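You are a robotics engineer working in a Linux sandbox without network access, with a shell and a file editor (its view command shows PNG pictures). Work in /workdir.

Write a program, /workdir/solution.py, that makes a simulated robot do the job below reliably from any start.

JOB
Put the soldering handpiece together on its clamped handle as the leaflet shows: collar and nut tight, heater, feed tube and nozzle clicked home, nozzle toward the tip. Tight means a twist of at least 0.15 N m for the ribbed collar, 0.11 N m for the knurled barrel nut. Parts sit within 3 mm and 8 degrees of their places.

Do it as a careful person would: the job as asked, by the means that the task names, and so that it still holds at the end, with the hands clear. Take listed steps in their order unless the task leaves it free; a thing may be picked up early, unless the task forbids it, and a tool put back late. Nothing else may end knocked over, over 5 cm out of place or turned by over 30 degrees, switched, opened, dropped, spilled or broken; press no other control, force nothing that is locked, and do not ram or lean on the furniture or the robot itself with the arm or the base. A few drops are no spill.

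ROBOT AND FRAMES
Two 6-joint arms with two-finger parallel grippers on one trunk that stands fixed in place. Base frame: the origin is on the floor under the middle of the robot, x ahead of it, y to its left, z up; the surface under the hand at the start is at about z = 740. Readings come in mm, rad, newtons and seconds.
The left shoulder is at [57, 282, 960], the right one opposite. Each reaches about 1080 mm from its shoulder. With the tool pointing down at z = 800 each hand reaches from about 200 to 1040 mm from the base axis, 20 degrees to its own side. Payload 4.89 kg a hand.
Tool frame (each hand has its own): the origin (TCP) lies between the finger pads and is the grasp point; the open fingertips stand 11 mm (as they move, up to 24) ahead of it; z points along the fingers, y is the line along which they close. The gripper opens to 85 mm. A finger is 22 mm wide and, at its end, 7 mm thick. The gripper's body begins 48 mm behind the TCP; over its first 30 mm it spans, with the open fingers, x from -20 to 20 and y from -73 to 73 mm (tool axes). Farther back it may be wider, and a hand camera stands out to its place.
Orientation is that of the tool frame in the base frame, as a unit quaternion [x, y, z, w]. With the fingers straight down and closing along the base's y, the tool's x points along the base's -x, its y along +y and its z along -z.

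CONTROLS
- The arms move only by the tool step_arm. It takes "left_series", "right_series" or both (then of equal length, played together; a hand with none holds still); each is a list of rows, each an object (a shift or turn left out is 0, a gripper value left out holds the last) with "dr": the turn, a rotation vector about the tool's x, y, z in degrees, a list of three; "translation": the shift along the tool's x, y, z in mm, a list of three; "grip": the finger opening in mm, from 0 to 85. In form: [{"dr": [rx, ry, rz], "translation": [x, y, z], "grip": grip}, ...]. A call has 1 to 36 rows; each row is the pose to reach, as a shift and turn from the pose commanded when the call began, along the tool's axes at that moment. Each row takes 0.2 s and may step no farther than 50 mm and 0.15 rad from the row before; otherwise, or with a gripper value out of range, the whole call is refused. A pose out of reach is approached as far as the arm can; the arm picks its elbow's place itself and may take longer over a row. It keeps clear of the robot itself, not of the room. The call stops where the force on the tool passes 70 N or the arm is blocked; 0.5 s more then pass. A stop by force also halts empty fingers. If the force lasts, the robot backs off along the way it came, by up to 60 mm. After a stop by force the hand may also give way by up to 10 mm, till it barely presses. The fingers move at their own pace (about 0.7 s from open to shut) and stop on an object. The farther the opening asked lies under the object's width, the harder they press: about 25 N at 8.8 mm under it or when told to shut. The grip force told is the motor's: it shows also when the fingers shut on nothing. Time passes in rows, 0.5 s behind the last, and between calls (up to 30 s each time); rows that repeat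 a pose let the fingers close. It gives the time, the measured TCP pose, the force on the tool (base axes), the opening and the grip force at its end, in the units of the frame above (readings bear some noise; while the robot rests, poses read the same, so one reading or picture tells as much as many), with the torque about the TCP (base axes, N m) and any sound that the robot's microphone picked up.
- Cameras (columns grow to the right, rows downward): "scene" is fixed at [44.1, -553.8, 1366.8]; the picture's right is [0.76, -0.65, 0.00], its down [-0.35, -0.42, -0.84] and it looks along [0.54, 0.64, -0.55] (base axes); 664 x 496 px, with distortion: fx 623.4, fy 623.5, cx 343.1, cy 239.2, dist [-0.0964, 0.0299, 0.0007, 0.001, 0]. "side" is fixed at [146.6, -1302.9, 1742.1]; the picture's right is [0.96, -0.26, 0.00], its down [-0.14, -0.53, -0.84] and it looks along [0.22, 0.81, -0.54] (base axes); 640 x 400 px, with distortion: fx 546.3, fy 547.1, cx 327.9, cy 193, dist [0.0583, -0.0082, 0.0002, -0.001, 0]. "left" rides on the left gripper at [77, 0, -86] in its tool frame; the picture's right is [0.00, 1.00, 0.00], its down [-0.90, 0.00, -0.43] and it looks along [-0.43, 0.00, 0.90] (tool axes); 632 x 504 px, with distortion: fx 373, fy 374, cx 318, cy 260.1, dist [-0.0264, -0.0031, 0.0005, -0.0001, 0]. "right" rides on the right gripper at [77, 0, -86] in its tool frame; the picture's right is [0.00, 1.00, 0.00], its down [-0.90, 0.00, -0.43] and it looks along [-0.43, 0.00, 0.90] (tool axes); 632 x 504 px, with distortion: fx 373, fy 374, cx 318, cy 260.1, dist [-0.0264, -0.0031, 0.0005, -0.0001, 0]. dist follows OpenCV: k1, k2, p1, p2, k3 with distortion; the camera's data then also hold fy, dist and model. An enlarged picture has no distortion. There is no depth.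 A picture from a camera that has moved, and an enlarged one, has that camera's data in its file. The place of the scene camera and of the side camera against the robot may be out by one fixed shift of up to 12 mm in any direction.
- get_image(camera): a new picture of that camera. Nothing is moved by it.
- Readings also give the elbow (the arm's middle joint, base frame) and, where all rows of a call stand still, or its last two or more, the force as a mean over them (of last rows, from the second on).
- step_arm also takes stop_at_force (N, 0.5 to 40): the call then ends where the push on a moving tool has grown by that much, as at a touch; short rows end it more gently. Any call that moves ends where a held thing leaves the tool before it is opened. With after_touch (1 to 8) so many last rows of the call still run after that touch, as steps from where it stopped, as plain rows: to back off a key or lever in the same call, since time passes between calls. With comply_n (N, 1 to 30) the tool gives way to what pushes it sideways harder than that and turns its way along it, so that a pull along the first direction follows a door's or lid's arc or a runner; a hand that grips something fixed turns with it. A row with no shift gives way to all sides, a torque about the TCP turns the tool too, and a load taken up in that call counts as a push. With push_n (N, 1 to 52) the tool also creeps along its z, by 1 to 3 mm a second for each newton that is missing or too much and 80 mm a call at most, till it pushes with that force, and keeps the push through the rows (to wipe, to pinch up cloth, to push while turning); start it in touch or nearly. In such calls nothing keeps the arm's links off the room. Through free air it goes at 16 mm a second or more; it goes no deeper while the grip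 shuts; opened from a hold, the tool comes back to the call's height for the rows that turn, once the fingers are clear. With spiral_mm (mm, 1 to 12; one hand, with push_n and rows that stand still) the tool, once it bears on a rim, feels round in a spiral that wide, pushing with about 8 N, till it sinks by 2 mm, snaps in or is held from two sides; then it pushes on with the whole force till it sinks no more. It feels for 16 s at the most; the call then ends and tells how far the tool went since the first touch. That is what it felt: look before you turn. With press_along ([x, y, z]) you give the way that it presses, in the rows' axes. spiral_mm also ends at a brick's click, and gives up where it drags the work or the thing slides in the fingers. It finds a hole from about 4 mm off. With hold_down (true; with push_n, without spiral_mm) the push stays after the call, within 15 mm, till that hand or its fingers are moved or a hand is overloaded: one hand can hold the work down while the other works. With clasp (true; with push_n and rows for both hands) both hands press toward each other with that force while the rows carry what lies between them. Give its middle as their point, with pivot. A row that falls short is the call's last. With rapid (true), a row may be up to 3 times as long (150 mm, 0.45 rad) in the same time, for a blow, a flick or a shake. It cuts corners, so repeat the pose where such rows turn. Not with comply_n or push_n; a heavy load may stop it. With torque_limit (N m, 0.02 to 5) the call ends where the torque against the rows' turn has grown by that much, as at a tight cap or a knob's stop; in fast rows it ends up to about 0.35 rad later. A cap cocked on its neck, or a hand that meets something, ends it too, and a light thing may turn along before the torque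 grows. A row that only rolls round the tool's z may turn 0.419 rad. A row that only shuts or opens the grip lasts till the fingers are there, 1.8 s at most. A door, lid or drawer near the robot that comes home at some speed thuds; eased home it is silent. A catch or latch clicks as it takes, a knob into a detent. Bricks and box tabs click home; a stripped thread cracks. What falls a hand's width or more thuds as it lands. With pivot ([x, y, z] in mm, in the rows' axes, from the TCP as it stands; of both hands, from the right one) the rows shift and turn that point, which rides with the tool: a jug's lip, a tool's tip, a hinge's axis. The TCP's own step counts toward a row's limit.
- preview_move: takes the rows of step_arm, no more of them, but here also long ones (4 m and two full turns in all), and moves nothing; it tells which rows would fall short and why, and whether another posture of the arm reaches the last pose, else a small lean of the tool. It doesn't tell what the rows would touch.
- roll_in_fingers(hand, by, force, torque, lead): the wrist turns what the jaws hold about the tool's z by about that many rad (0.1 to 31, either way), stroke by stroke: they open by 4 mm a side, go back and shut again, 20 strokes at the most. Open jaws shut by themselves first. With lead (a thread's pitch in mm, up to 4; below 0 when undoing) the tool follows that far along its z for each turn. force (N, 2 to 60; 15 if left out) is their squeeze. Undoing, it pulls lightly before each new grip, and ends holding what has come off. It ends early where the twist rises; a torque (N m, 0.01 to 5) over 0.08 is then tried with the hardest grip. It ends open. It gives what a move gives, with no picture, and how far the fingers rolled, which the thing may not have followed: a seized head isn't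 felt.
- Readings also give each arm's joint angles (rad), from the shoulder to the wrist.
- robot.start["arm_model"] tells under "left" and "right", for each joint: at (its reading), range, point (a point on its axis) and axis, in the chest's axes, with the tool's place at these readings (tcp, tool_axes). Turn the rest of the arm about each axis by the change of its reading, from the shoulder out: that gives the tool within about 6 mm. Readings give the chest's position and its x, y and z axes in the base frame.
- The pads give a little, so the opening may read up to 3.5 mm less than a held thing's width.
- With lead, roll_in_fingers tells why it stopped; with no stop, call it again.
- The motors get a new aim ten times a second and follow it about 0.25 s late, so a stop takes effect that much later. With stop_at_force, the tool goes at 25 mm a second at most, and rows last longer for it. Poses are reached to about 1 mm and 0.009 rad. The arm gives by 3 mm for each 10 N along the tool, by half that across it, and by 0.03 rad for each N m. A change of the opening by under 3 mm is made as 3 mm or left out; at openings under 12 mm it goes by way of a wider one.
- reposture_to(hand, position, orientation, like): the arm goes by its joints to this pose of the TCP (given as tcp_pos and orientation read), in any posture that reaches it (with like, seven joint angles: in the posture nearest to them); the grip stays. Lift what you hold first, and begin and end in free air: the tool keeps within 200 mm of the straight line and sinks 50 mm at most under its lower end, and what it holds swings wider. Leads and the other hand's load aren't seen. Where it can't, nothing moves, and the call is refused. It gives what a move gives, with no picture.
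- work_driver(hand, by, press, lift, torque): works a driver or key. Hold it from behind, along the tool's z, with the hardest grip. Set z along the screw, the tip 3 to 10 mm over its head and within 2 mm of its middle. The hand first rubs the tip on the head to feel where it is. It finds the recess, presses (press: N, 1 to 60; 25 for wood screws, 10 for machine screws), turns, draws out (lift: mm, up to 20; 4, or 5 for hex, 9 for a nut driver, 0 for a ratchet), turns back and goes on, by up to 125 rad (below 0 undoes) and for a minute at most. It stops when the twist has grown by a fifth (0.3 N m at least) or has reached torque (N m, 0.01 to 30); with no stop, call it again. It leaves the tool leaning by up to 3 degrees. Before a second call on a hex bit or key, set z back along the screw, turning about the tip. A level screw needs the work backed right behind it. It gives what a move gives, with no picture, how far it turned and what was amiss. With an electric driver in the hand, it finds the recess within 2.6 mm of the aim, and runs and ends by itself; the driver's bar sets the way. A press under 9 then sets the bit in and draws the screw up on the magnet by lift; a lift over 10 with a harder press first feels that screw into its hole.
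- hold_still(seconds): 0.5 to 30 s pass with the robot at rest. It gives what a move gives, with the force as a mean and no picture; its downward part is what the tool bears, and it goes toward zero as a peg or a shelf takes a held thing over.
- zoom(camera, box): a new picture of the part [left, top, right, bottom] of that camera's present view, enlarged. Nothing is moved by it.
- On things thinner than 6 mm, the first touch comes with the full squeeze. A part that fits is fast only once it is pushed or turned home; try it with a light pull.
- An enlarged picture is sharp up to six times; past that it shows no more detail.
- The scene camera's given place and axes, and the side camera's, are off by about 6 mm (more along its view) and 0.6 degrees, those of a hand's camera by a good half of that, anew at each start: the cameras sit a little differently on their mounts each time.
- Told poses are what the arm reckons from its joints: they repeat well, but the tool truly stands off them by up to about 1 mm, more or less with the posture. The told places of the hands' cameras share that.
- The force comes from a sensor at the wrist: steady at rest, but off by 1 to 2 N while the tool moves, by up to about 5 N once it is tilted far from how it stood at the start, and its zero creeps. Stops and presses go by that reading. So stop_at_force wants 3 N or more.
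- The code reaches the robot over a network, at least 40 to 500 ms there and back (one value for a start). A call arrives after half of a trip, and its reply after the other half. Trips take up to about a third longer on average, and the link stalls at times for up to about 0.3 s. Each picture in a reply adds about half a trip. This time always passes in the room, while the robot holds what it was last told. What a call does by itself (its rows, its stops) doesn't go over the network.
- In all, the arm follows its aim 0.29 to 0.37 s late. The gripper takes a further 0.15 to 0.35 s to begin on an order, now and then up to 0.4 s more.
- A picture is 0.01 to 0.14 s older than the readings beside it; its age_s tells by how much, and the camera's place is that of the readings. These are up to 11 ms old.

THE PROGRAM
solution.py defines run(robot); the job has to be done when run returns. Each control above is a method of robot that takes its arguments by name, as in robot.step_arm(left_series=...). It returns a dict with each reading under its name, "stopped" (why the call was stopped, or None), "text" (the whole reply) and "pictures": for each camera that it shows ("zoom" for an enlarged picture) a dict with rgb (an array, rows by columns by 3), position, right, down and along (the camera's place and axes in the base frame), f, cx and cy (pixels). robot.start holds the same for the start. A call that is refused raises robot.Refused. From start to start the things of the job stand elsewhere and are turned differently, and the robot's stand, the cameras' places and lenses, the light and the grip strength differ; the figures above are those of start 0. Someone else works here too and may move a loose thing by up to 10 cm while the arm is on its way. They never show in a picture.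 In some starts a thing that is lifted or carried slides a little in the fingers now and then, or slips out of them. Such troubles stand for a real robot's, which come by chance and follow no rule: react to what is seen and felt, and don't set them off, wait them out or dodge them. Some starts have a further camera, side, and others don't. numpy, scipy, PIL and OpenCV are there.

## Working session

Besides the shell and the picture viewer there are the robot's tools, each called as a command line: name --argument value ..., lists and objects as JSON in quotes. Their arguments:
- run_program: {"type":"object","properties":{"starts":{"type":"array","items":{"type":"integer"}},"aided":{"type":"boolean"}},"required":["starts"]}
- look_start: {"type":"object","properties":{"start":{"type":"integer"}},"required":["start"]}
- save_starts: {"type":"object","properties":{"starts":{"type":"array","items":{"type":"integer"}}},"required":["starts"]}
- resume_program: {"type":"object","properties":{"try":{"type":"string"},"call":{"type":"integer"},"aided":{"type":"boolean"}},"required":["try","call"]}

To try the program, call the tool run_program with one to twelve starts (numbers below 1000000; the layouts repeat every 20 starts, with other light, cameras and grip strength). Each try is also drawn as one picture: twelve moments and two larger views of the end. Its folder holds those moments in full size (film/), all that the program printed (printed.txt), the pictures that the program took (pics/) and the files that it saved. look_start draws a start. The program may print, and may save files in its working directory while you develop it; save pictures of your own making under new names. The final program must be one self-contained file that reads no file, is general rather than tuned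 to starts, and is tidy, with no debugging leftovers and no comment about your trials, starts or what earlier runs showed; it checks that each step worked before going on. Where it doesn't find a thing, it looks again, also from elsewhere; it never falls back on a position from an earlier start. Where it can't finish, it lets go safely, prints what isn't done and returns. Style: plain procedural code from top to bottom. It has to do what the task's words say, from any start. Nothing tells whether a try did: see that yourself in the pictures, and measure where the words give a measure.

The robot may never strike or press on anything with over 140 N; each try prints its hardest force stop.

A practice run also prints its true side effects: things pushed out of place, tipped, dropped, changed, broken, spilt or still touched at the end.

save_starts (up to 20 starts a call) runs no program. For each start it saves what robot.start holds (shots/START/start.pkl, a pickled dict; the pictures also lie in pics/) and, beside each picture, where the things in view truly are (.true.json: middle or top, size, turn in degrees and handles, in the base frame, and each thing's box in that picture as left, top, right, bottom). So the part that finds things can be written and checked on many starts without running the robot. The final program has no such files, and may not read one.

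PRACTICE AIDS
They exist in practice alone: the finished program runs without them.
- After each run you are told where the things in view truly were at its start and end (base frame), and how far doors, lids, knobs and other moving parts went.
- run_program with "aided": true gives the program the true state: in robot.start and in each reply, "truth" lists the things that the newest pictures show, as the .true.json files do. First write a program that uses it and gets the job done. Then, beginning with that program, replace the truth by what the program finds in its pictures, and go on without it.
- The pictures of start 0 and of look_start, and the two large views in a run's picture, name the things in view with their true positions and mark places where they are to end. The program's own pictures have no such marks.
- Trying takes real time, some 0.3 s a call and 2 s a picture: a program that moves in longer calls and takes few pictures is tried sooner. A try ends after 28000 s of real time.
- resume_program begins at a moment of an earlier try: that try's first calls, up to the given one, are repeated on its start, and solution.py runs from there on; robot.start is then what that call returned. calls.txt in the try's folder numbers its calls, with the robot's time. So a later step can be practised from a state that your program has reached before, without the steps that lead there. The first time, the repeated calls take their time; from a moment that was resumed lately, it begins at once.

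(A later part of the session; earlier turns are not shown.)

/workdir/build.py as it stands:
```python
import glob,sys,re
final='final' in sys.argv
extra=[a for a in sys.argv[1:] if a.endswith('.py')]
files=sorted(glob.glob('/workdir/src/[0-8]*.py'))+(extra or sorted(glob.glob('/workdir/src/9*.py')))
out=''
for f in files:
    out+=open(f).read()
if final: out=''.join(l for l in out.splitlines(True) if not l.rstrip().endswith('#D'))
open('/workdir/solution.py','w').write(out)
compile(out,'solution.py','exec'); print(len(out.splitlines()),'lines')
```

```bash
cd /workdir && cat src/65_survey.py src/70_handling.py
```

```text
def footprint(name, T, above=-1e3):
    mask, points = np.zeros(MAP_SIZE, bool), apply(T, skin(name))
    mask[cells(points[points[:, 2] > job['table'] + above])] = True
    return mask


def map_bench(views):
    """Notes how high the bench stands under the loose things; gives the cells where a small thing shows."""
    bare, pale = np.zeros((2, *MAP_SIZE), bool)
    shown, odd = np.zeros((2, *MAP_SIZE), np.uint8)
    for view in views:
        flat, view['seen'], mat = lay_flat(view)
        tint = colours(flat) - mat
        green = np.hypot(tint[..., 0], tint[..., 1]) < 0.2
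        stands_out = np.linalg.norm(colours(flat) - colours(cv2.medianBlur(flat, 45)), axis=2) > 0.16
        bare |= view['seen'] & green
        pale |= view['seen'] & ~green & (tint[..., 2] > 0.1) & (tint[..., 1] < 0.2)
        shown += view['seen']
        odd += view['seen'] & grown(grown(view['seen'] & stands_out, 10), -6)
    bare = max(patches(grown(bare, -1), 1), key=np.count_nonzero)
    bare = grown(bare, 1)
    clamp = grown(footprint('handle', job['things']['handle']), 1)
    ground, wide = np.where(clamp, PLATE, 0).astype(np.float32), np.zeros(MAP_SIZE, bool)
    for patch in patches(grown(~bare & ~grown(clamp, 4), -15), 1):
        patch = grown(patch, 15)
        if patch.sum() > 40000 or not shown[patch].all():
            wide |= grown(patch, 8) & ~bare
        elif patch.sum() > 2500:
            corners = cv2.boxPoints(cv2.minAreaRect(cv2.findNonZero(np.uint8(patch))))
            cv2.fillConvexPoly(ground, corners.round().astype(np.int32), PLATE)
    # Wide things count as 40 mm high; from a wide pale one, as a leaflet, a steep slope rises away from the robot.
    ground[wide], sheets = 40, np.zeros(MAP_SIZE, np.uint8)
    for patch in patches(grown(wide & pale, 2), 3000):
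        if grown(patch, -22).any():
            cv2.fillConvexPoly(sheets, cv2.convexHull(cv2.findNonZero(np.uint8(patch))), 1)
    slope = np.minimum(2.0 * np.cumsum(np.maximum.accumulate(sheets, axis=0), axis=0), 270)
    job['ground'] = job['table'] + np.where(slope > 0, slope + 5, ground).astype(np.float32)
    job['left_end'] = MAP_CORNER[1] + np.flatnonzero(bare.sum(0) > 40)[-1]
    jaws = grown(footprint('handle', job['things']['handle'], 12), 3)
    return (odd >= np.maximum(1, np.minimum(shown, 0.5 * shown + 0.9))) & ~grown(wide, 9) & ~jaws


def brassy(view, name, T):
    """How far the yellowest of a part's place in a view is from grey."""
    uv = pixels(view, apply(inv(view['eye']) @ T, skin(name)[::7]))
    tint = colours(sample(view['rgb'], uv[None]))[0]
    return np.percentile(tint[:, 1] / 1.5 - tint[:, 0], 85)


def guesses(views, name, rests, spots):
    """The few frames at which a part's outline lies best on the edges in two of the views."""
    places = np.argwhere(spots[::2, ::2]) * 2
    tiles = np.unique(places // 70, axis=0, return_inverse=True)[1].ravel()
    found = []
    for tile in (places[tiles == k] for k in set(tiles)):
        points = np.column_stack([tile + MAP_CORNER, job['ground'][tuple(tile.T)]])
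        mine = [view for view in views if view['seen'][tuple(tile.T)].any()]
        for tilt, spin in rests:
            for yaw in [0] if tilt % 180 == 0 and not PARTS[name].get('keyed') else range(0, 360, 15):
                T = turn('z', yaw) @ lying(name, tilt, spin)
                scores = np.sort([np.zeros(len(tile))] + [sweep(view, name, T, points, 3) * view['seen'][tuple(tile.T)]
                                                          for view in mine], axis=0)[-2:].sum(0)
                found.append((scores.max(), frame(points[scores.argmax()]) @ T))
    best = []
    for score, T in sorted(found, key=lambda f: -f[0]):
        if len(best) < 3 + len(rests) and sum(np.linalg.norm(apply(T - U, middle(name))) < 12 for U in best) < len(rests):
            best.append(T)
    return best


def check(views, name, T):
    """Fits a guess at a loose part in all views that show it; gives its agreement in the best two, and its frame."""
    centre = frame(apply(T, middle(name)))
    views = [excerpt(view, centre[:3, 3], middle(name)[2] + 40) for view in views if view['seen'][cells(centre[None, :3, 3])][0]]
    if len(views) < 2:
        return 0.0, T
    upright = abs(T[2, 2]) > 0.98
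    across = np.cross((0, 0, 1), T[:3, 2])

    def posed(x):
        return centre @ nudge([*x[:3], 0, 0, x[3]]) @ nudge([0, 0, 0, *(x[4] * across)]) @ inv(centre) @ T

    sights = [(view, BODIES[name], lambda x, k=k, view=view: shift(*x[5 + 2 * k:7 + 2 * k]) @ inv(view['eye']) @ posed(x),
               in_view(view, [name])) for k, view in enumerate(views)]
    spread = [2, 2, 1 if upright else 3, 0.01 if upright and not PARTS[name].get('keyed') else 6, 4] + [1.2] * 2 * len(views)
    score = None
    for yaw in (0, 7, -7):
        if score is None or spread[3] > 1 and 0.42 < score < 0.72:
            y, scores = locate(sights, np.eye(len(spread))[3] * yaw, spread, 4)
            if score is None or np.sort(scores)[-2:].mean() > score:
                x, score = y, np.sort(scores)[-2:].mean()
    yellow = np.median([brassy(view, name, posed(x)) for view in views])
    print('      ', name, centre[:3, 3], 'tilt %.0f' % lean(T), np.array([score, score]), x[:5], 'yellow %.2f' % yellow)  #D
    gaps = apply(posed(x), skin(name))[:, 2].min() - job['table'] - np.array([0, PLATE])
    gap = gaps[np.abs(gaps).argmin()]
    return score - 0.3 * (PARTS[name].get('brass', yellow > 0.4) != (yellow > 0.4)), shift(z=-gap * (gap < 3.5)) @ posed(x)


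def recognise(views, spots):
    """Gives each loose part the place that bears it out best; the clearest matches choose first."""
    def taken():
        return np.any([footprint(name, T, 0) for name, T in job['things'].items() if name != 'handle'] + [spots & False], axis=0)

    found = [(*check(views, name, job['things'].pop(name)), name) for name in job['loose'] if name in job['things']]
    for ways, least in ((0, 0.62), (1, 0.68), (None, 0.55)):
        free = spots & ~grown(taken(), 5)
        for name in (name for name in job['loose'] if name not in job['things'] and ways != 0):
            found += [(*check(views, name, T), name) for T in guesses(views, name, PARTS[name]['rests'][:ways], free)]
        for score, T, name in sorted(found, key=lambda f: -f[0]):
            if score > least and name not in job['things'] and (footprint(name, T) & taken()).sum() < 12:
                job['things'][name] = T
                print('found', name, '%.2f' % score, apply(T, middle(name)), 'tilt %.0f' % lean(T))  #D


def survey(wanted):
    """Maps the bench and seeks the loose parts, from further lookouts till the wanted ones are found."""
    views = []
    for k, lookout in enumerate(((-190, 150, 0, 0), (60, 200, 90, 0), (-20, 150, 0, -5), (-260, 260, 0, -12))):
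        lookouts(job['things']['handle'][:2, 3], *lookout)
        views += [panorama(hand) for hand in HANDS]
        if k > 0:
            recognise(views, map_bench(views))
            if all(name in job['things'] for name in wanted):
                return


# ---------------------------------------------------------------- taking and setting down

def resting(T, x):
    """A frame moved over the table and turned about the vertical."""
    return frame(T[:3, 3] + (x[0], x[1], 0)) @ turn('z', x[2]) @ frame(R=T[:3, :3])


def confirm(name, hand):
    """Looks at a loose part from close by and notes where it is, or forgets it where it has gone."""
    at = job['things'][name]
    view = look(hand, apply(at, middle(name)), max(60, 2.6 * middle(name)[2]))
    sight = (view, BODIES[name], lambda x: inv(view['eye']) @ resting(at, x), in_view(view, [name]))
    turned = PARTS[name].get('keyed') or abs(at[2, 2]) < 0.98
    x = likeliest([sight], [(0, 0, yaw) for yaw in (range(-21, 22, 2) if turned else [0])], 12)
    x, (score,) = locate([sight], x, (6, 6, 2 if turned else 0.01), 12)
    show_sights('pick', [sight], x); print('confirm', name, '%.2f' % score, x)  #D
    if score < 0.5:
        del job['things'][name]
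        raise Trouble(f'the {name} is no longer where it was')
    job['things'][name] = resting(at, x)


def take(name, way, maps):
    """Shuts the fingers on a part, and notes its frame in the tool's."""
    hand, grasp, (low, high, width) = way['hand'], way['grasp'], PARTS[name]['hold']
    park(other(hand))
    at = job['things'][name] = way['start']
    ready = grasp @ shift(z=-STANDOFF)
    top = job['table'] + 225 if on_guide(name, at) else apply(at, skin(name))[:, 2].max()
    rise = max(0, top + 12 - apply(at @ ready, gripper_skin(13))[:, 2].min())
    travel(hand, shift(z=rise) @ at @ ready, grip=way['open_to_take'])
    if not on_guide(name, at):
        confirm(name, hand)
        at = job['things'][name]
    room = clearance(maps, at @ grasp, width)
    if not room:
        raise Trouble(f'the {name} lies a little elsewhere than planned')
    move(hand, shift(z=rise + 3) @ at @ ready, grip=room[1])
    if not feel(hand, (0, 0, -rise - 3), 5, pace=4):
        feel(hand, STANDOFF * job['aim'][hand][:3, 2], 5, pace=4)
    if tool(hand)[2, 3] > (at @ grasp)[2, 3] + 2.5:
        job['bumps'] += [apply(tool(hand), (0, side * (opening(hand) / 2 + 6), fingertip(opening(hand)))) for side in (-1, 1)]
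        del job['things'][name]
        raise Trouble(f'the fingers met something beside the {name}')
    held = inv(tool(hand)) @ job['things'].pop(name)
    if not width - 3.6 < set_fingers(hand, 0) < width + 2:
        set_fingers(hand, room[1] + 3)
        raise Trouble(f'the fingers missed the {name}')
    # The pads centre the part between them and square it up.
    centre, axis = apply(held, (0, 0, (low + high) / 2)), held[:3, 2]
    squared = Rotation.from_rotvec(np.cross(axis, axis * (1, 0, 1))).as_matrix()
    job.update(held=(name, hand, frame(centre * (1, 0, 1), squared) @ frame(-centre) @ held), origin=at)


def release(width):
    """Opens the fingers that hold a part and takes them clear."""
    hand, job['held'] = job['held'][1], None
    set_fingers(hand, width)
    move(hand, job['aim'][hand] @ shift(z=-STANDOFF), pace=7)
    rise_clear(hand)


def rise_clear(hand):
    """Lifts a hand straight up, slowly at first, till it is over everything."""
    move(hand, shift(z=20) @ job['aim'][hand], pace=7)
    move(hand, at_height(job['aim'][hand], max(job['aim'][hand][2, 3], job['table'] + 275)))


def set_down(goal, width):
    """Carries the held part to a place on the mat and lets go of it once it touches."""
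    name, hand, held = job['held']
    travel(hand, shift(z=22) @ goal @ inv(held), below=30)
    feel(hand, (0, 0, -18), 3, pace=3) or feel(hand, (0, 0, -9), 3, pace=1)
    job['things'][name] = goal
    release(width)


# ---------------------------------------------------------------- bringing a part onto the handle

def watch(hand, point, subjects, workers, maps, rank=0):
    """Brings a hand's camera to where it sees the subjects near a point well, clear of the other hand's poses."""
    ahead, theirs = facing(hand, point), heading(point - camera(other(hand), workers[0])[:3, 3])
    about = dict({n: job['things'][n] for n in job['things'] if n not in job['loose']}, **subjects)
    choices = []
    for azimuth in ahead + np.arange(-60, 61, 10):
        T = viewpoint(hand, point, azimuth, 12, 270)
        cost = posture(maps, hand, T, workers)
        if cost is None or not clearance(maps, T, 71):
            continue
        into = inv(camera(hand, T))
        for name, U in subjects.items():
            hiders = [(BODIES[n], into @ V) for n, V in about.items() if n != name]
            hiders.append((shroud(opening(other(hand))), into @ workers[0]))
            counts = [(np.linalg.norm(apply(U, outline(BODIES[name], into @ U, h, 1.5)[:, :3]) - point, axis=1) < 22).sum()
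                      for h in (hiders, ())]
            cost += 3 * (1 - counts[0] / max(counts[1], 1)) ** 2
        apart = abs(wrap(2 * (azimuth - theirs))) / 2
        choices.append((cost + ((apart - 60) / 35) ** 2 + ((azimuth - ahead) / 55) ** 2, T))
    if not choices:
        raise Trouble('there is no room to look from the side')
    T = sorted(choices, key=lambda c: c[0])[rank % len(choices)][1]
    print('watch', hand, 'ahead %.0f theirs %.0f azimuth %.0f' % (ahead, theirs, heading(camera(hand, T)[:3, 2])), np.array([c[0] for c in choices]))  #D
    if np.linalg.norm((T - job['aim'][hand])[:3, 3]) < 40:
        return move(hand, T)
    back = frame(-70 * T[:3, 2]) @ T
    travel(hand, back, grip=85)
    move(hand, T)


def seek_in_fingers(sights, x, part, wide):
    """Searches how the held part has slid, spun and swivelled between the pads; gives its frame."""
    name, hand, _ = job['held']
    axes, ticks = tool(hand)[:3, :3], np.arange(-10, 10.1, 0.5)
    shifts = np.stack(np.meshgrid(ticks, ticks[16:-16], ticks), -1).reshape(9, -1, 3) @ axes.T

    def tried(guess, cost):
        scores = [slider(view, body, place(x), 12, hiders)(shifts @ view['eye'][:3, :3])
                  for view, body, place, hiders in sights(guess)[::2]]
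        total = np.maximum(scores, 0.35).sum(0) - 0.025 * np.linalg.norm(shifts, axis=2) - cost
        return total.max(), frame(shifts.reshape(-1, 3)[total.argmax()]) @ guess

    spins = range(-24, 25, 2) if wide and PARTS[name].get('keyed') else [0]
    for last in (False, True):
        part = max((tried(part @ turn('z', a), 0.003 * abs(a)) for a in spins), key=lambda t: t[0])[1]
        if wide and not last:
            pads = frame(apply(part, (0, 0, np.mean(PARTS[name]['hold'][:2]))), axes)
            part = max((tried(pads @ turn('y', a) @ inv(pads) @ part, 0.06 * (a != 0) + 0.004 * abs(a))
                        for a in range(-30, 31, 2)), key=lambda t: t[0])[1]
    return part


def gauge(onto, mouth, first):
    """Measures the held part and the mouth that takes it with both cameras; gives their frames."""
    name, hand, held = job['held']
    guide = job['things'][onto] @ frame(mouth)
    spot = (guide + tool(hand) @ held)[:3, 3] / 2 + (0, 0, 3)
    views = [look(h, spot, 75 if first else 56) for h in (hand, other(hand))]
    own, around = views[0], [(in_view(view), in_view(view, [onto])) for view in views]
    pickle.dump((onto, mouth, first, job['held'], job['things'], job['read'][hand + '_gripper_width']), open('g%03d.pkl' % own['n'], 'wb'))  #D

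    def sights(part):
        """In x: the part's and the mouth's motions, and how far the side camera is out."""
        found = []
        for share, (view, (everything, others)) in enumerate(zip(views, around)):
            into = inv(view['eye'])
            fingers = [(own['fingers'], into @ own['tool'])] * share
            found += [(view, BODIES[name], lambda x, into=into, share=share:
                       into @ frame(share * x[12:]) @ part @ nudge(x[:6]), fingers + everything),
                      (view, BODIES[onto], lambda x, into=into, share=share:
                       into @ frame(share * x[12:]) @ guide @ nudge(x[6:12]) @ inv(frame(mouth)),
                       fingers + [(BODIES[name], into @ part)] + others)]
        return found

    spin = [1 if PARTS.get(n, {}).get('keyed') else 0.01 for n in (name, onto)]
    spread = (0.3, 0.3, 0.3, 0.3, 0.3, spin[0], 1.5, 1.5, 0.6, 0.4, 0.4, spin[1], 1.5, 1.5, 1.5)
    part = own['tool'] @ held
    start, _ = locate(sights(part)[1::2], np.zeros(15), spread, 5)
    for wide in (False, True)[first:]:
        part = seek_in_fingers(sights, start, part, wide)
        x = fit(sights(part), start, spread, prior=np.zeros(15), reaches=(4, 2.5, 2))
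        scores = [agreement(view, body, place(x), hiders) for view, body, place, hiders in sights(part)]
        D = inv(own['tool']) @ part @ nudge(x[:6]); print('gauge', name, 'wide' if wide else '', np.array(scores), 'slid', (D - held)[:3, 3], rotvec(D @ inv(held)), x[6:9], x[12:])  #D
        if scores[0] > 0.55 and scores[2] > 0.3:
            break
    show_sights('gauge', sights(part), x)  #D
    if scores[0] < 0.42 or max(scores[1], scores[3]) < 0.45:
        raise Trouble(f'the {name} and its place are not seen clearly')
    job['held'] = (name, hand, inv(own['tool']) @ part @ nudge(x[:6]))
    return part @ nudge(x[:6]), guide @ nudge(x[6:12])


def align(goal, onto, mouth, within, first):
    """Brings the held part in line 4 mm over a mouth; gives the mouth's height."""
    name, hand, _ = job['held']
    tries = 0
    for k in range(8):
        part, guide = gauge(onto, mouth, first and k == 0)
        wanted = frame(guide[:3, 3] + (0, 0, 4), goal[:3, :3])
        if not PARTS[name].get('keyed'):
            wanted = wanted @ turn('z', rotvec(inv(wanted) @ part)[2])
        off, tilts = (part - wanted)[:3, 3], rotvec(inv(wanted) @ part)
        print('align', name, 'off', off, 'tilts', tilts)  #D
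        aside = math.hypot(*off[:2])
        if aside < within + 0.04 * k and abs(off[2]) < 2.5 and np.all(np.abs(tilts) < np.array([0.7, 0.7, 1.5]) + 0.05 * k):
            break
        tries = 1 if aside > 1.4 or abs(off[2]) > 2.5 or np.abs(tilts).max() > 2 else tries + 1
        error = inv(part) @ wanted
        aim = part @ nudge(np.r_[error[:3, 3], rotvec(error)] / tries) @ inv(part) @ job['aim'][hand]
        move(hand, shift(1.5, 1.5, 2) @ aim, aim, pace=12)
    return guide[2, 3]


def height_of_held():
    _, hand, held = job['held']
    return (tool(hand) @ held)[2, 3]


def thread_on(goal, maps, rank):
    """Brings the held part over the handle and down through each mouth on its way."""
    name, hand, held = job['held']
    for k, (onto, mouth, within) in enumerate(PARTS[name]['mouths']):
        spot = apply(job['things'][onto], mouth)
        over = frame(spot + (0, 0, 4), goal[:3, :3])
        if k == 0:
            travel(hand, shift(z=14) @ over @ inv(held), below=45)
        elif feel(hand, (0, 0, over[2, 3] - height_of_held()), 4, pace=4):
            raise Trouble(f'the {name} caught on its way down')
        poses = [T @ inv(job['held'][2]) for T in (over, shift(z=14) @ over, goal)]
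        watch(other(hand), spot, {name: over, onto: job['things'][onto]}, poses, maps, rank)
        for force in (7, 9, 11, None):
            if force is None:
                raise Trouble(f'the {name} does not enter')
            rim = align(goal, onto, mouth, within, first=k == 0 and force == 7)
            hover = job['aim'][hand]
            touched = feel(hand, (0, 0, rim - 10 - height_of_held()), force, pace=1)
            print('enter', name, touched, 'depth %.1f' % (rim - height_of_held()))  #D
            if not touched or height_of_held() < goal[2, 3] + 4:
                break
            move(hand, hover, pace=5)


def lower(goal):
    """Lets the held part down its guide to the goal, turning it to and fro where it catches."""
    name, hand, held = job['held']
    beyond = 4 if over_seat(name, goal) < 4 else 0
    for twist in (0, 3, -6):
        if twist:
            move(hand, shift(z=1.5) @ job['aim'][hand] @ held @ turn('z', twist) @ inv(held))
        if job['read'][hand + '_contact_force'][2] < 5 or twist:
            feel(hand, (0, 0, goal[2, 3] - height_of_held() - beyond), 6 if twist else 4, pace=2)
        print('sunk', name, '%.1f' % (height_of_held() - goal[2, 3]))  #D
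        if height_of_held() - goal[2, 3] < (4.5 if PARTS[name].get('clicks') else 2.5):
            return
    if height_of_held() - goal[2, 3] > 4:
        raise Trouble(f'the {name} caught on its way down')


def click_home():
    """Presses the held part till its click is heard, or till it withstands a light pull."""
    name, hand, held = job['held']
    for force in (25, 33):
        if name not in job['clicked']:
            feel(hand, (0, 0, -max(0, over_seat(name, tool(hand) @ held)) - force / 2.7), force, pace=0.5)
            print('pressed', name, '%.1f' % over_seat(name, tool(hand) @ held), job['clicked'])  #D
        play(hand, [shift(z=0.3 * max(0, job['read'][hand + '_contact_force'][2])) @ job['aim'][hand]] * 2)
        if name not in job['clicked'] and over_seat(name, tool(hand) @ held) < 1 and feel(hand, (0, 0, 4), 3, pace=0.4):
            feel(hand, (0, 0, -8), 15, pace=0.5)
            job['clicked'].add(name)
        elif name in job['clicked']:
            return


def examine(name, hand, expected):
    """Looks at a part on the handle; gives its agreement, and its frame there, measured against the handle."""
    H, keyed = job['things']['handle'], PARTS[name].get('keyed')
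    top = apply(expected, 2 * middle(name))
    view = look(hand, (top + apply(H, (0, 0, 100))) / 2, max(70, top[2] - H[2, 3] - 75))
    into, hiders = inv(view['eye']), in_view(view, [name, 'handle'])
    base = (view, HANDLE, lambda x: into @ frame(x) @ H, hiders + [(BODIES[name], into @ expected)])
    x, _ = locate([base], np.zeros(3), (1.5, 1.5, 1.5), 4)
    trued = into @ frame(x)
    sight = (view, BODIES[name], lambda y: trued @ expected @ nudge(y), in_view(dict(view, eye=inv(trued)), [name]))
    y = likeliest([sight], [(0, 0, 0, 0, 0, spin) for spin in (range(-12, 13, 3) if keyed else [0])], 8)
    y, (score,) = locate([sight], y, (0.4, 0.4, 6, 1, 1, 3 if keyed else 0.01), 8)
    show('exam', view, [(HANDLE, base[2](x), base[3]), (BODIES[name], sight[2](y), sight[3])]); print('examine', name, '%.2f' % score, x, y, 'over %.1f' % over_seat(name, expected @ nudge(y)))  #D
    return score, expected @ nudge(y)
```

```bash
cd /workdir && cat src/90_main.py; cat tmp/p2.py tmp/f8.py tmp/sv.py dev.py mkres.py; ls runs tmp
```

```text
# ---------------------------------------------------------------- the job

def inspect(name, hand, spin=0):
    """Looks from the side for a part at its seat, then higher up its guide, and notes its place or forgets it."""
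    expected = shift(z=PARTS[name].get('thread', 0) / 2) @ seat(name) @ turn('z', spin)
    job['things'].pop(name, None)
    for rank, lift in ((0, 0), (2, 0), (2, 15), (2, 30)):
        if lift == 0:
            watch(hand, apply(expected, middle(name)), {name: expected}, [job['aim'][other(hand)]], relief(), rank)
        score, T = examine(name, hand, shift(z=lift) @ expected)
        if score > 0.5 and on_guide(name, T):
            job['things'][name] = T
            return


def askew(name, T):
    """How far a part at T is turned from the way that it has to point."""
    return rotvec(inv(seat(name)) @ T)[2] if PARTS[name].get('keyed') else 0.0


def sits(name):
    """Whether a part was last seen at its place, and has clicked where it has to."""
    T = job['things'].get(name)
    return (T is not None and on_guide(name, T) and over_seat(name, T) < 2.4 and abs(askew(name, T)) < 5.5
            and (name in job['clicked'] or not PARTS[name].get('clicks')))


def seek(name):
    """Finds a part that has gone missing, on the handle or on the bench."""
    inspect(name, 'right')
    if name not in job['things']:
        for hand in HANDS:
            park(hand)
        survey([name])
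    if name not in job['things']:
        raise Trouble(f'the {name} is not to be seen')


def fit_held(goal, maps):
    """Brings the held part down its guide to the goal, trying again with other views of it."""
    for rank in (0, 2, 4):
        try:
            thread_on(goal, maps, rank)
            return lower(goal)
        except Trouble as trouble:
            if not job['held'] or rank == 4:
                raise
            print(f'Setback: {trouble}.')
            rise_clear(job['held'][1])
            park(other(job['held'][1]))


def carry(name):
    """Takes a part to its seat, or first to a place from which it can be taken there."""
    at, maps = job['things'][name], relief(name)
    way = plan_fitting(name, at, maps) or plan_staging(name, at, maps)
    job['bumps'] = []
    if not way:
        del job['things'][name]
        raise Trouble(f'there is no room to take the {name}')
    hand, goal = way['hand'], way['goal']
    print('way', name, 'fit' if on_guide(name, goal) else 'stage', way['hand'], '%.1f' % way['cost'], 'slant %.0f %.0f' % (slant(way['start'] @ way['grasp']), slant(way['goal'] @ way['grasp'])), inv(way['grasp'])[:3, 3], way['open_to_take'], way['open_to_leave'], 'over %.0f spin %.0f' % (over_seat(name, goal), askew(name, goal)))  #D
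    take(name, way, maps)
    if not on_guide(name, at):
        move(hand, shift(z=20) @ job['aim'][hand], pace=7)
    elif feel(hand, (0, 0, 80), 8, pace=2):
        # It withstands the pull, so it is fast already.
        feel(hand, (0, 0, -6), 10, pace=1)
        job['clicked'].add(name)
        release(way['open_to_take'])
        return inspect(name, other(hand), askew(name, at))
    if not on_guide(name, goal):
        return set_down(goal, way['open_to_leave'])
    job['clicked'].discard(name)
    fit_held(goal, maps)
    if PARTS[name].get('clicks') and abs(askew(name, goal)) < 1:
        click_home()
    release(way['open_to_leave'])
    inspect(name, other(hand), askew(name, goal))


def tighten(name):
    """Screws a part down from above till the twist rises to half as much again as is asked; tells whether it is tight."""
    H, width = job['things']['handle'], PARTS[name]['hold'][2]
    highest = max(apply(T, skin(n))[:, 2].max() for n, T in job['things'].items() if n not in job['loose'])
    height = max(seat(name)[2, 3] + 8 + fingertip(width), highest + 2.8 + PALM)
    poses = {hand: stance((*H[:2, 3], height), facing(hand, H[:3, 3])) for hand in HANDS}
    hand = min(HANDS, key=lambda h: links(h, poses[h])[1])
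    park(other(hand))
    travel(hand, shift(z=60) @ poses[hand], grip=width + 12)
    if feel(hand, (0, 0, -60), 5, pace=4) and tool(hand)[2, 3] > height + 2:
        del job['things'][name]
        raise Trouble(f'the fingers do not get round the {name}')
    tight = False
    for _ in range(5):
        reply = act('roll_in_fingers', hand=hand, by=12.5, torque=1.5 * PARTS[name]['twist'], lead=0.2)
        resume_aim(hand)
        move(hand, poses[hand])
        tight = 'torque' in (reply['stopped'] or '') and reply['fingers rolled'] < 0.3
        if tight:
            break
    rise_clear(hand)
    inspect(name, other(hand))
    return tight and name in job['things'] and abs((job['things'][name] - seat(name))[2, 3]) < 2.2


def free_hands():
    """After a setback: lays down on the mat what is still held, and takes both hands out of the way."""
    for _ in range(3):
        try:
            if job['held']:
                name, hand, _ = job['held']
                rise_clear(hand)
                park(other(hand))
                set_down(on_free_patch(name, job['origin'], relief()), PARTS[name]['hold'][2] + 14)
            for hand in HANDS:
                rise_clear(hand)
                park(hand)
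            return
        except Trouble as trouble:
            print(f'Setback: {trouble}.')


def install(name):
    """Gets one part to its place and makes it fast, going over it again after a setback."""
    idle = 0
    for _ in range(10):
        job['origin'] = None
        try:
            if name not in job['things']:
                seek(name)
            if not sits(name):
                carry(name)
            snap('carried_' + name)  #D
            if sits(name) and ('twist' not in PARTS[name] or tighten(name)):
                job['things'][name] = seat(name)
                job['loose'].remove(name)
                snap('done_' + name)  #D
                return
        except Trouble as trouble:
            print(f'Setback: {trouble}.')
            free_hands()
            snap('setback_' + name)  #D
        idle = idle + 1 if job['origin'] is None else 0
        if idle == 4:
            break
    raise Trouble(f'the {name} could not be fitted')


def get_bearings():
    """Finds the handle, trues both hand cameras on it, and finds the parts."""
    for hand in HANDS:
        park(hand)
    job['things']['handle'], found = find_handle(), []
    for hand in HANDS:
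        park(other(hand))
        job['things']['handle'] = calibrate(hand)
        found.append(job['things']['handle'][:3, 3].copy())
    job['things']['handle'][:3, 3] = np.mean(found, axis=0)
    job['table'] = job['things']['handle'][2, 3]
    park('right')
    survey(PARTS)


def run(robot):
    take_stock(robot)
    start_log()  #D
    try:
        get_bearings()
        snap('surveyed')  #D
        for name in PARTS:
            install(name)
    except Trouble as trouble:
        print(f'Giving up: {trouble}.')
    free_hands()
    print('Not done: ' + ', '.join(job['loose']) + '.' if job['loose'] else 'The handpiece is assembled.')
from tmp.sv import *
import sys
def desc(w): return '%s c%.1f sl %.0f/%.0f op %d/%d yaw %.0f'%(w['hand'][0],w['cost'],slant(w['start']@w['grasp']),slant(w['goal']@w['grasp']),w['open_to_take'],w['open_to_leave'],heading(-(w['goal']@w['grasp'])[:3,0])) if w else 'NONE'
for s in map(int,sys.argv[1:]):
    job.update(pickle.load(open(f'tmp/job{s}.pkl','rb'))); print(s,job['things']['handle'][:3,3])
    for n in PARTS:
        t=time.time(); maps=relief(n); at=job['things'][n]
        w=plan_fitting(n,at,maps); out=desc(w)
        if not w:
            w=plan_staging(n,at,maps); out+=' stage: '+desc(w)
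            if w: out+=' at %s then '%w['goal'][:2,3]+desc(plan_fitting(n,w['goal'],maps))
        print('   %-8s %.0fs'%(n,time.time()-t),out,flush=True)
        job['things'][n]=job['things']['handle']@PARTS[n]['seat']
from tmp.sv import *
import sys,builtins,io,contextlib
for s in map(int,sys.argv[1:]):
    views=survey_data(s); t=time.process_time(); job['loose']=list(PARTS)
    buf=io.StringIO()
    with contextlib.redirect_stdout(buf): recognise(views,map_bench(views))
    open(f'tmp/rec{s}.txt','w').write(buf.getvalue())
    tr=truth(s); sc={l.split()[1]:l.split()[2] for l in buf.getvalue().splitlines() if l.startswith('found')}
    print(s,'%.0fs'%(time.process_time()-t),job['left_end'],' | '.join('%s %s d%.0f t%.0f'%(n[:4],sc[n],np.linalg.norm(apply(job['things'][n],middle(n))[:2]-tr[n]['centre'][:2]),lean(job['things'][n])) if n in job['things'] else n+' MISSING' for n in PARTS),flush=True)
    pickle.dump(dict(job),open(f'tmp/job{s}.pkl','wb'))
from dev import *
import dev,time
TRUE = {'heater': 'ceramic heater', 'bracket': 'feed bracket', 'collar': 'ribbed collar', 'spacer': 'brass spacer', 'tip': 'soldering tip',
        'barrel': 'steel barrel', 'nut': 'knurled barrel nut', 'tube': 'feed tube', 'nozzle': 'bent nozzle'}
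STARTS=(20,23,24,25,26,28,31,32,34,35,36)
def survey_data(s):
    d=f'runs/016_start{s}'; restore(d+'/s033*'); views=[]
    for k in (0,1):
        for h in HANDS:
            v=pickle.load(open(f'{d}/p{k}_{h}.pkl','rb')); rgb=cv2.imread(f'{d}/p{k}_{h}.png')[...,::-1].copy()
            v.update(rgb=rgb,tone=tones(rgb)); edge_field(v,3); del v['tone']; views.append(v)
    return views
def truth(s):
    th={}
    for f in glob.glob(f'shots/{s%20}/pics/*.true.json'):
        for t in json.load(open(f))['things']: th[t['name']]=t
    return {n:th[t] for n,t in TRUE.items() if t in th}
import glob,pickle,json,os
for f in sorted(glob.glob('/workdir/src/[0-8]*.py')): exec(compile(open(f).read(),f,'exec'))
np.set_printoptions(precision=2,suppress=True,linewidth=150)
def load(path):
    if os.path.exists(path+'.pkl'): d=pickle.load(open(path+'.pkl','rb'))
    else: d=json.load(open(path+'.json'))
    d['rgb']=cv2.imread(path+'.png')[...,::-1]
    return prepare(d)
def draw(view,items,gamma=.7,up=1):
    im=(255*(view['rgb'][...,::-1]/255.)**gamma).astype(np.uint8).copy()
    if up!=1: im=cv2.resize(im,None,fx=up,fy=up,interpolation=cv2.INTER_CUBIC)
    for k,it in enumerate(items):
        body,T=it[:2]; hid=it[2] if len(it)>2 else ()
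        e=outline(body,T,hid); uv,_=edge_pixels(view,e,T)
        for u in uv[in_picture(view,uv)]: cv2.circle(im,tuple(np.round(((u+.5)*up-.5)*16).astype(int)),13,[(0,0,255),(255,0,255),(0,255,255),(255,255,0)][k%4],-1,cv2.LINE_AA,4)
    return im
def sheet(ims,out='tmp/m.png',cols=3,scale=1,rot=True):
    ims=[cv2.resize(i[::-1,::-1] if rot else i,None,fx=scale,fy=scale,interpolation=cv2.INTER_AREA) for i in ims]
    while len(ims)%cols: ims.append(ims[0]*0)
    cv2.imwrite(out,np.vstack([np.hstack(ims[i:i+cols]) for i in range(0,len(ims),cols)]))
def section(view,T,rmax,z0,z1,s=12,gamma=.6):
    "image on the plane through the body's axis that faces the camera, with mm ticks"
    e=inv(T)[:3,3]; a=math.atan2(e[1],e[0])+math.pi/2
    r,z=np.meshgrid(np.arange(-rmax,rmax,1/s),np.arange(z1,z0,-1/s))
    P=np.stack([r*math.cos(a),r*math.sin(a),z],-1)
    im=sample(view['rgb'],pixels(view,apply(T,P)))[...,::-1]
    im=(255*(im/255.)**gamma).astype(np.uint8).copy()
    for zz in range(int(z0)+1,int(z1)):
        y=int(round((z1-zz)*s)); cv2.line(im,(0,y),(14 if zz%5==0 else 6,y),(0,0,255),1)
        if zz%5==0: cv2.putText(im,str(zz),(15,y+4),0,.4,(0,0,255),1)
    return im
def restore(path):
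    f=glob.glob(path)[0]; raw=open(f,'rb').read()
    job.update(pickle.loads(zlib.decompress(raw) if f.endswith('.z') else raw))
    if 'ground' not in job: job['ground']=np.full(MAP_SIZE,job['table'],np.float32)
def loadv(run,n):
    "view number n of a run (matched to its picture by the camera data)"
    d=glob.glob(f'/workdir/runs/{run}*')[0] if '/' not in run else run
    m=pickle.load(open(f'{d}/v{n:03d}.pkl','rb'))
    fs=[f for f in sorted(glob.glob(f'{d}/pics/*.json')) if 'true' not in f]
    hit=[f for f in fs for j in [json.load(open(f))] if np.allclose(j['position'],m['told'][:3,3],atol=.02) and abs(j['f']-m['f'])<.02 and np.allclose([j['cx'],j['cy']],m['centre'],atol=.02)]
    v=load(hit[0][:-5]); v['fingers']=gripper(85)[:7]; v.update(m); v['n']=n; return v
import sys,glob,base64,zlib
run,snap,body=sys.argv[1:4]
f=glob.glob(f'/workdir/runs/{run}*/s{snap}*.pkl.z')[0]
blob=base64.b64encode(open(f,'rb').read()).decode()
open('/workdir/tmp/_res.py','w').write(f'''

import base64, zlib
def resume(robot):
    job.update(pickle.loads(zlib.decompress(base64.b64decode("{blob}"))))
    job.update(robot=robot, read=job.get('read', robot.start))
    if 'left_tcp_pos' in robot.start: job['read'] = robot.start
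    DBG['calls'] = {int(f.split('/')[-1][1:4])}
    if 'ground' not in job: job['ground'] = np.full(MAP_SIZE, job['table'], np.float32)
'''+open(body).read())
print(f)
runs:
002_start13
003_start13
004_start13
005_start13
006_start13
007_start13
008_start13
009_start13
010_start13
011_start13
012_start13
013_start13
014_start13
015_start0
015_start12
015_start14
015_start4
015_start5
015_start8
016_start20
016_start23
016_start24
016_start25
016_start26
016_start28
016_start30
016_start31
016_start32
016_start34
016_start35
016_start36
017_start40
017_start41
017_start42
017_start43
017_start44
017_start45
017_start46
017_start47
017_start48
017_start49
017_start50
017_start52
tmp

tmp:
_res.py
a.png
b.png
c1.py
c2.py
c3.py
cal4.npy
cal6.pkl
e1.py
e2.py
ed.py
f0.py
f1.py
f10.py
f2.py
f3.py
f4.py
f5.py
f6.py
f7.py
f8.py
f9.py
g1.py
g2.py
g3.py
geo1.py
geo2.py
geo3.py
geo4.py
job20.pkl
job23.pkl
job24.pkl
job25.pkl
job26.pkl
job28.pkl
job31.pkl
job32.pkl
job34.pkl
job35.pkl
job36.pkl
leaf0.png
leaf1.png
leaf2.png
lint.py
m.png
m1.png
m2.png
m3.png
m4.png
mem.py
o1.txt
o2.txt
out
p1.py
p2.py
rec20.txt
rec23.txt
rec24.txt
rec25.txt
rec26.txt
rec28.txt
rec31.txt
rec32.txt
rec34.txt
rec35.txt
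rec36.txt
scenes0.png
scenes1.png
src_ctx3
src_ctx4
sum.py
sv.py
x1.py
x2.py
x3.py
x4.py
```

```bash
cd /workdir && python3 build.py && wc -l solution.py && (time ./py tmp/f8.py 20 28 32 > tmp/o1.txt 2>&1 &  ./py tmp/f8.py 25 26 36 > tmp/o2.txt 2>&1; wait) ; cat tmp/o1.txt tmp/o2.txt
```

```text
1619 lines
1619 solution.py
20 41s 589 heat 0.80 d1 t0 | brac 0.82 d10 t0 | coll 0.80 d2 t110 | spac 0.93 d2 t0 | tip 0.76 d1 t0 | barr 0.90 d1 t0 | nut 0.93 d2 t0 | tube 0.79 d2 t0 | nozz 0.71 d8 t0
28 47s 599 heat 0.77 d1 t0 | brac 0.81 d11 t0 | coll 0.74 d2 t109 | spac 0.92 d2 t0 | tip 0.75 d1 t0 | barr 0.64 d3 t89 | nut 0.91 d1 t0 | tube 0.76 d1 t0 | nozz 0.72 d7 t0
32 28s 584 heat 0.74 d2 t0 | brac 0.76 d14 t0 | coll 0.80 d2 t110 | spac 0.86 d2 t0 | tip 0.74 d2 t0 | barr 0.88 d3 t0 | nut 0.91 d2 t0 | tube 0.77 d3 t0 | nozz 0.71 d8 t0
25 53s 584 heat 0.80 d2 t0 | brac 0.82 d10 t0 | coll 0.67 d3 t109 | spac 0.93 d2 t0 | tip 0.75 d2 t0 | barr 0.91 d1 t0 | nut 0.93 d2 t0 | tube 0.78 d2 t0 | nozz 0.71 d7 t0
26 36s 587 heat 0.75 d1 t0 | brac 0.78 d12 t0 | coll 0.80 d1 t109 | spac 0.93 d1 t0 | tip 0.72 d0 t0 | barr 0.88 d1 t0 | nut 0.97 d1 t0 | tube 0.77 d1 t0 | nozz 0.69 d8 t0
36 42s 599 heat 0.73 d0 t0 | brac 0.78 d11 t0 | coll 0.71 d2 t110 | spac 0.91 d1 t0 | tip 0.75 d1 t0 | barr 0.88 d0 t0 | nut 0.92 d1 t0 | tube 0.75 d1 t0 | nozz 0.72 d8 t0
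real	2m3.321s
user	1m57.530s
sys	0m3.990s
```

```bash
cd /workdir && sed -i "s/job.update(pickle.load(open(f'tmp\/job{s}.pkl','rb')));/job.update(pickle.load(open(f'tmp\/job{s}.pkl','rb')),bumps=[]);/" tmp/p2.py && (./py tmp/p2.py 20 28 32 > tmp/o1.txt 2>&1 &  ./py tmp/p2.py 25 26 36 > tmp/o2.txt 2>&1; wait) ; cat tmp/o1.txt tmp/o2.txt
```

```text
20 [559.78  30.71 740.42]
   heater   2s l c0.0 sl 0/0 op 19/19 yaw -30
   bracket  11s r c3.3 sl 30/30 op 37/34 yaw -75
   collar   4s NONE stage: r c3.3 sl 20/20 op 36/39 yaw 135 at [420.37  20.63] then l c2.7 sl 40/70 op 39/36 yaw 60
   spacer   1s r c0.3 sl 0/0 op 23/17 yaw 30
   tip      1s l c0.2 sl 0/0 op 23/17 yaw -30
   barrel   1s l c0.2 sl 0/0 op 27/21 yaw -30
   nut      1s l c0.7 sl 0/0 op 37/34 yaw -30
   tube     2s r c0.6 sl 10/10 op 24/15 yaw 60
   nozzle   1s r c0.9 sl 0/0 op 24/21 yaw -75
28 [609.51 129.71 740.14]
   heater   1s l c0.0 sl 0/0 op 19/19 yaw -15
   bracket  9s r c3.2 sl 25/25 op 37/28 yaw 90
   collar   1s r c9.8 sl 39/70 op 30/33 yaw 75
   spacer   1s l c0.4 sl 0/0 op 23/20 yaw -15
   tip      1s l c0.1 sl 0/0 op 23/20 yaw -15
   barrel   1s l c2.3 sl 19/70 op 24/24 yaw -15
   nut      1s l c0.6 sl 0/0 op 37/34 yaw -15
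   tube     2s r c0.7 sl 15/15 op 24/18 yaw 75
   nozzle   1s l c1.2 sl 0/0 op 24/21 yaw -105
32 [559.98  29.28 739.92]
   heater   1s l c0.0 sl 0/0 op 19/19 yaw -30
   bracket  6s r c4.1 sl 30/30 op 34/34 yaw 90
   collar   3s NONE stage: l c4.0 sl 10/10 op 36/39 yaw -90 at [410.    43.66] then l c2.7 sl 40/70 op 39/36 yaw -30
   spacer   4s l c7.5 sl 20/20 op 14/17 yaw -30
   tip      1s l c0.2 sl 0/0 op 23/17 yaw -30
   barrel   1s r c0.3 sl 10/10 op 27/21 yaw 30
   nut      3s r c1.0 sl 10/10 op 37/34 yaw 30
   tube     4s r c0.6 sl 10/10 op 24/15 yaw 60
   nozzle   2s r c0.9 sl 0/0 op 24/21 yaw -75
25 [609.41  29.82 739.88]
   heater   2s l c0.0 sl 0/0 op 19/19 yaw -30
   bracket  5s r c2.9 sl 25/25 op 37/28 yaw 75
   collar   3s NONE stage: l c5.4 sl 21/20 op 36/39 yaw -135 at [451.63  31.63] then l c2.8 sl 40/70 op 39/36 yaw -30
   spacer   1s l c0.2 sl 0/0 op 23/20 yaw -30
   tip      1s l c0.1 sl 0/0 op 23/20 yaw -30
   barrel   1s l c0.2 sl 0/0 op 27/24 yaw -30
   nut      1s l c1.0 sl 0/0 op 37/34 yaw -30
   tube     2s r c0.6 sl 10/10 op 24/15 yaw 60
   nozzle   1s r c1.1 sl 0/0 op 24/21 yaw -75
26 [560.1   29.98 739.74]
   heater   1s l c0.0 sl 0/0 op 19/19 yaw -30
   bracket  8s l c3.3 sl 25/25 op 37/28 yaw -105
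   collar   0s l c2.6 sl 39/70 op 39/36 yaw -30
   spacer   1s l c0.3 sl 0/0 op 23/20 yaw -30
   tip      1s l c0.1 sl 0/0 op 23/20 yaw -30
   barrel   1s l c0.1 sl 0/0 op 27/24 yaw -30
   nut      1s r c0.6 sl 0/0 op 37/34 yaw 30
   tube     3s r c0.6 sl 10/10 op 24/15 yaw 60
   nozzle   1s r c1.1 sl 10/10 op 24/18 yaw -60
36 [560.41  79.81 740.11]
   heater   1s l c0.0 sl 0/0 op 19/19 yaw -15
   bracket  6s l c3.1 sl 25/25 op 37/28 yaw 75
   collar   1s r c2.7 sl 40/70 op 39/36 yaw 30
   spacer   1s l c0.2 sl 0/0 op 23/20 yaw -15
   tip      1s l c0.1 sl 0/0 op 23/20 yaw -15
   barrel   1s l c0.1 sl 0/0 op 27/24 yaw -15
   nut      1s l c0.6 sl 0/0 op 37/34 yaw -15
   tube     2s r c0.5 sl 10/10 op 24/18 yaw 75
   nozzle   1s l c1.1 sl 0/0 op 24/21 yaw -105
```

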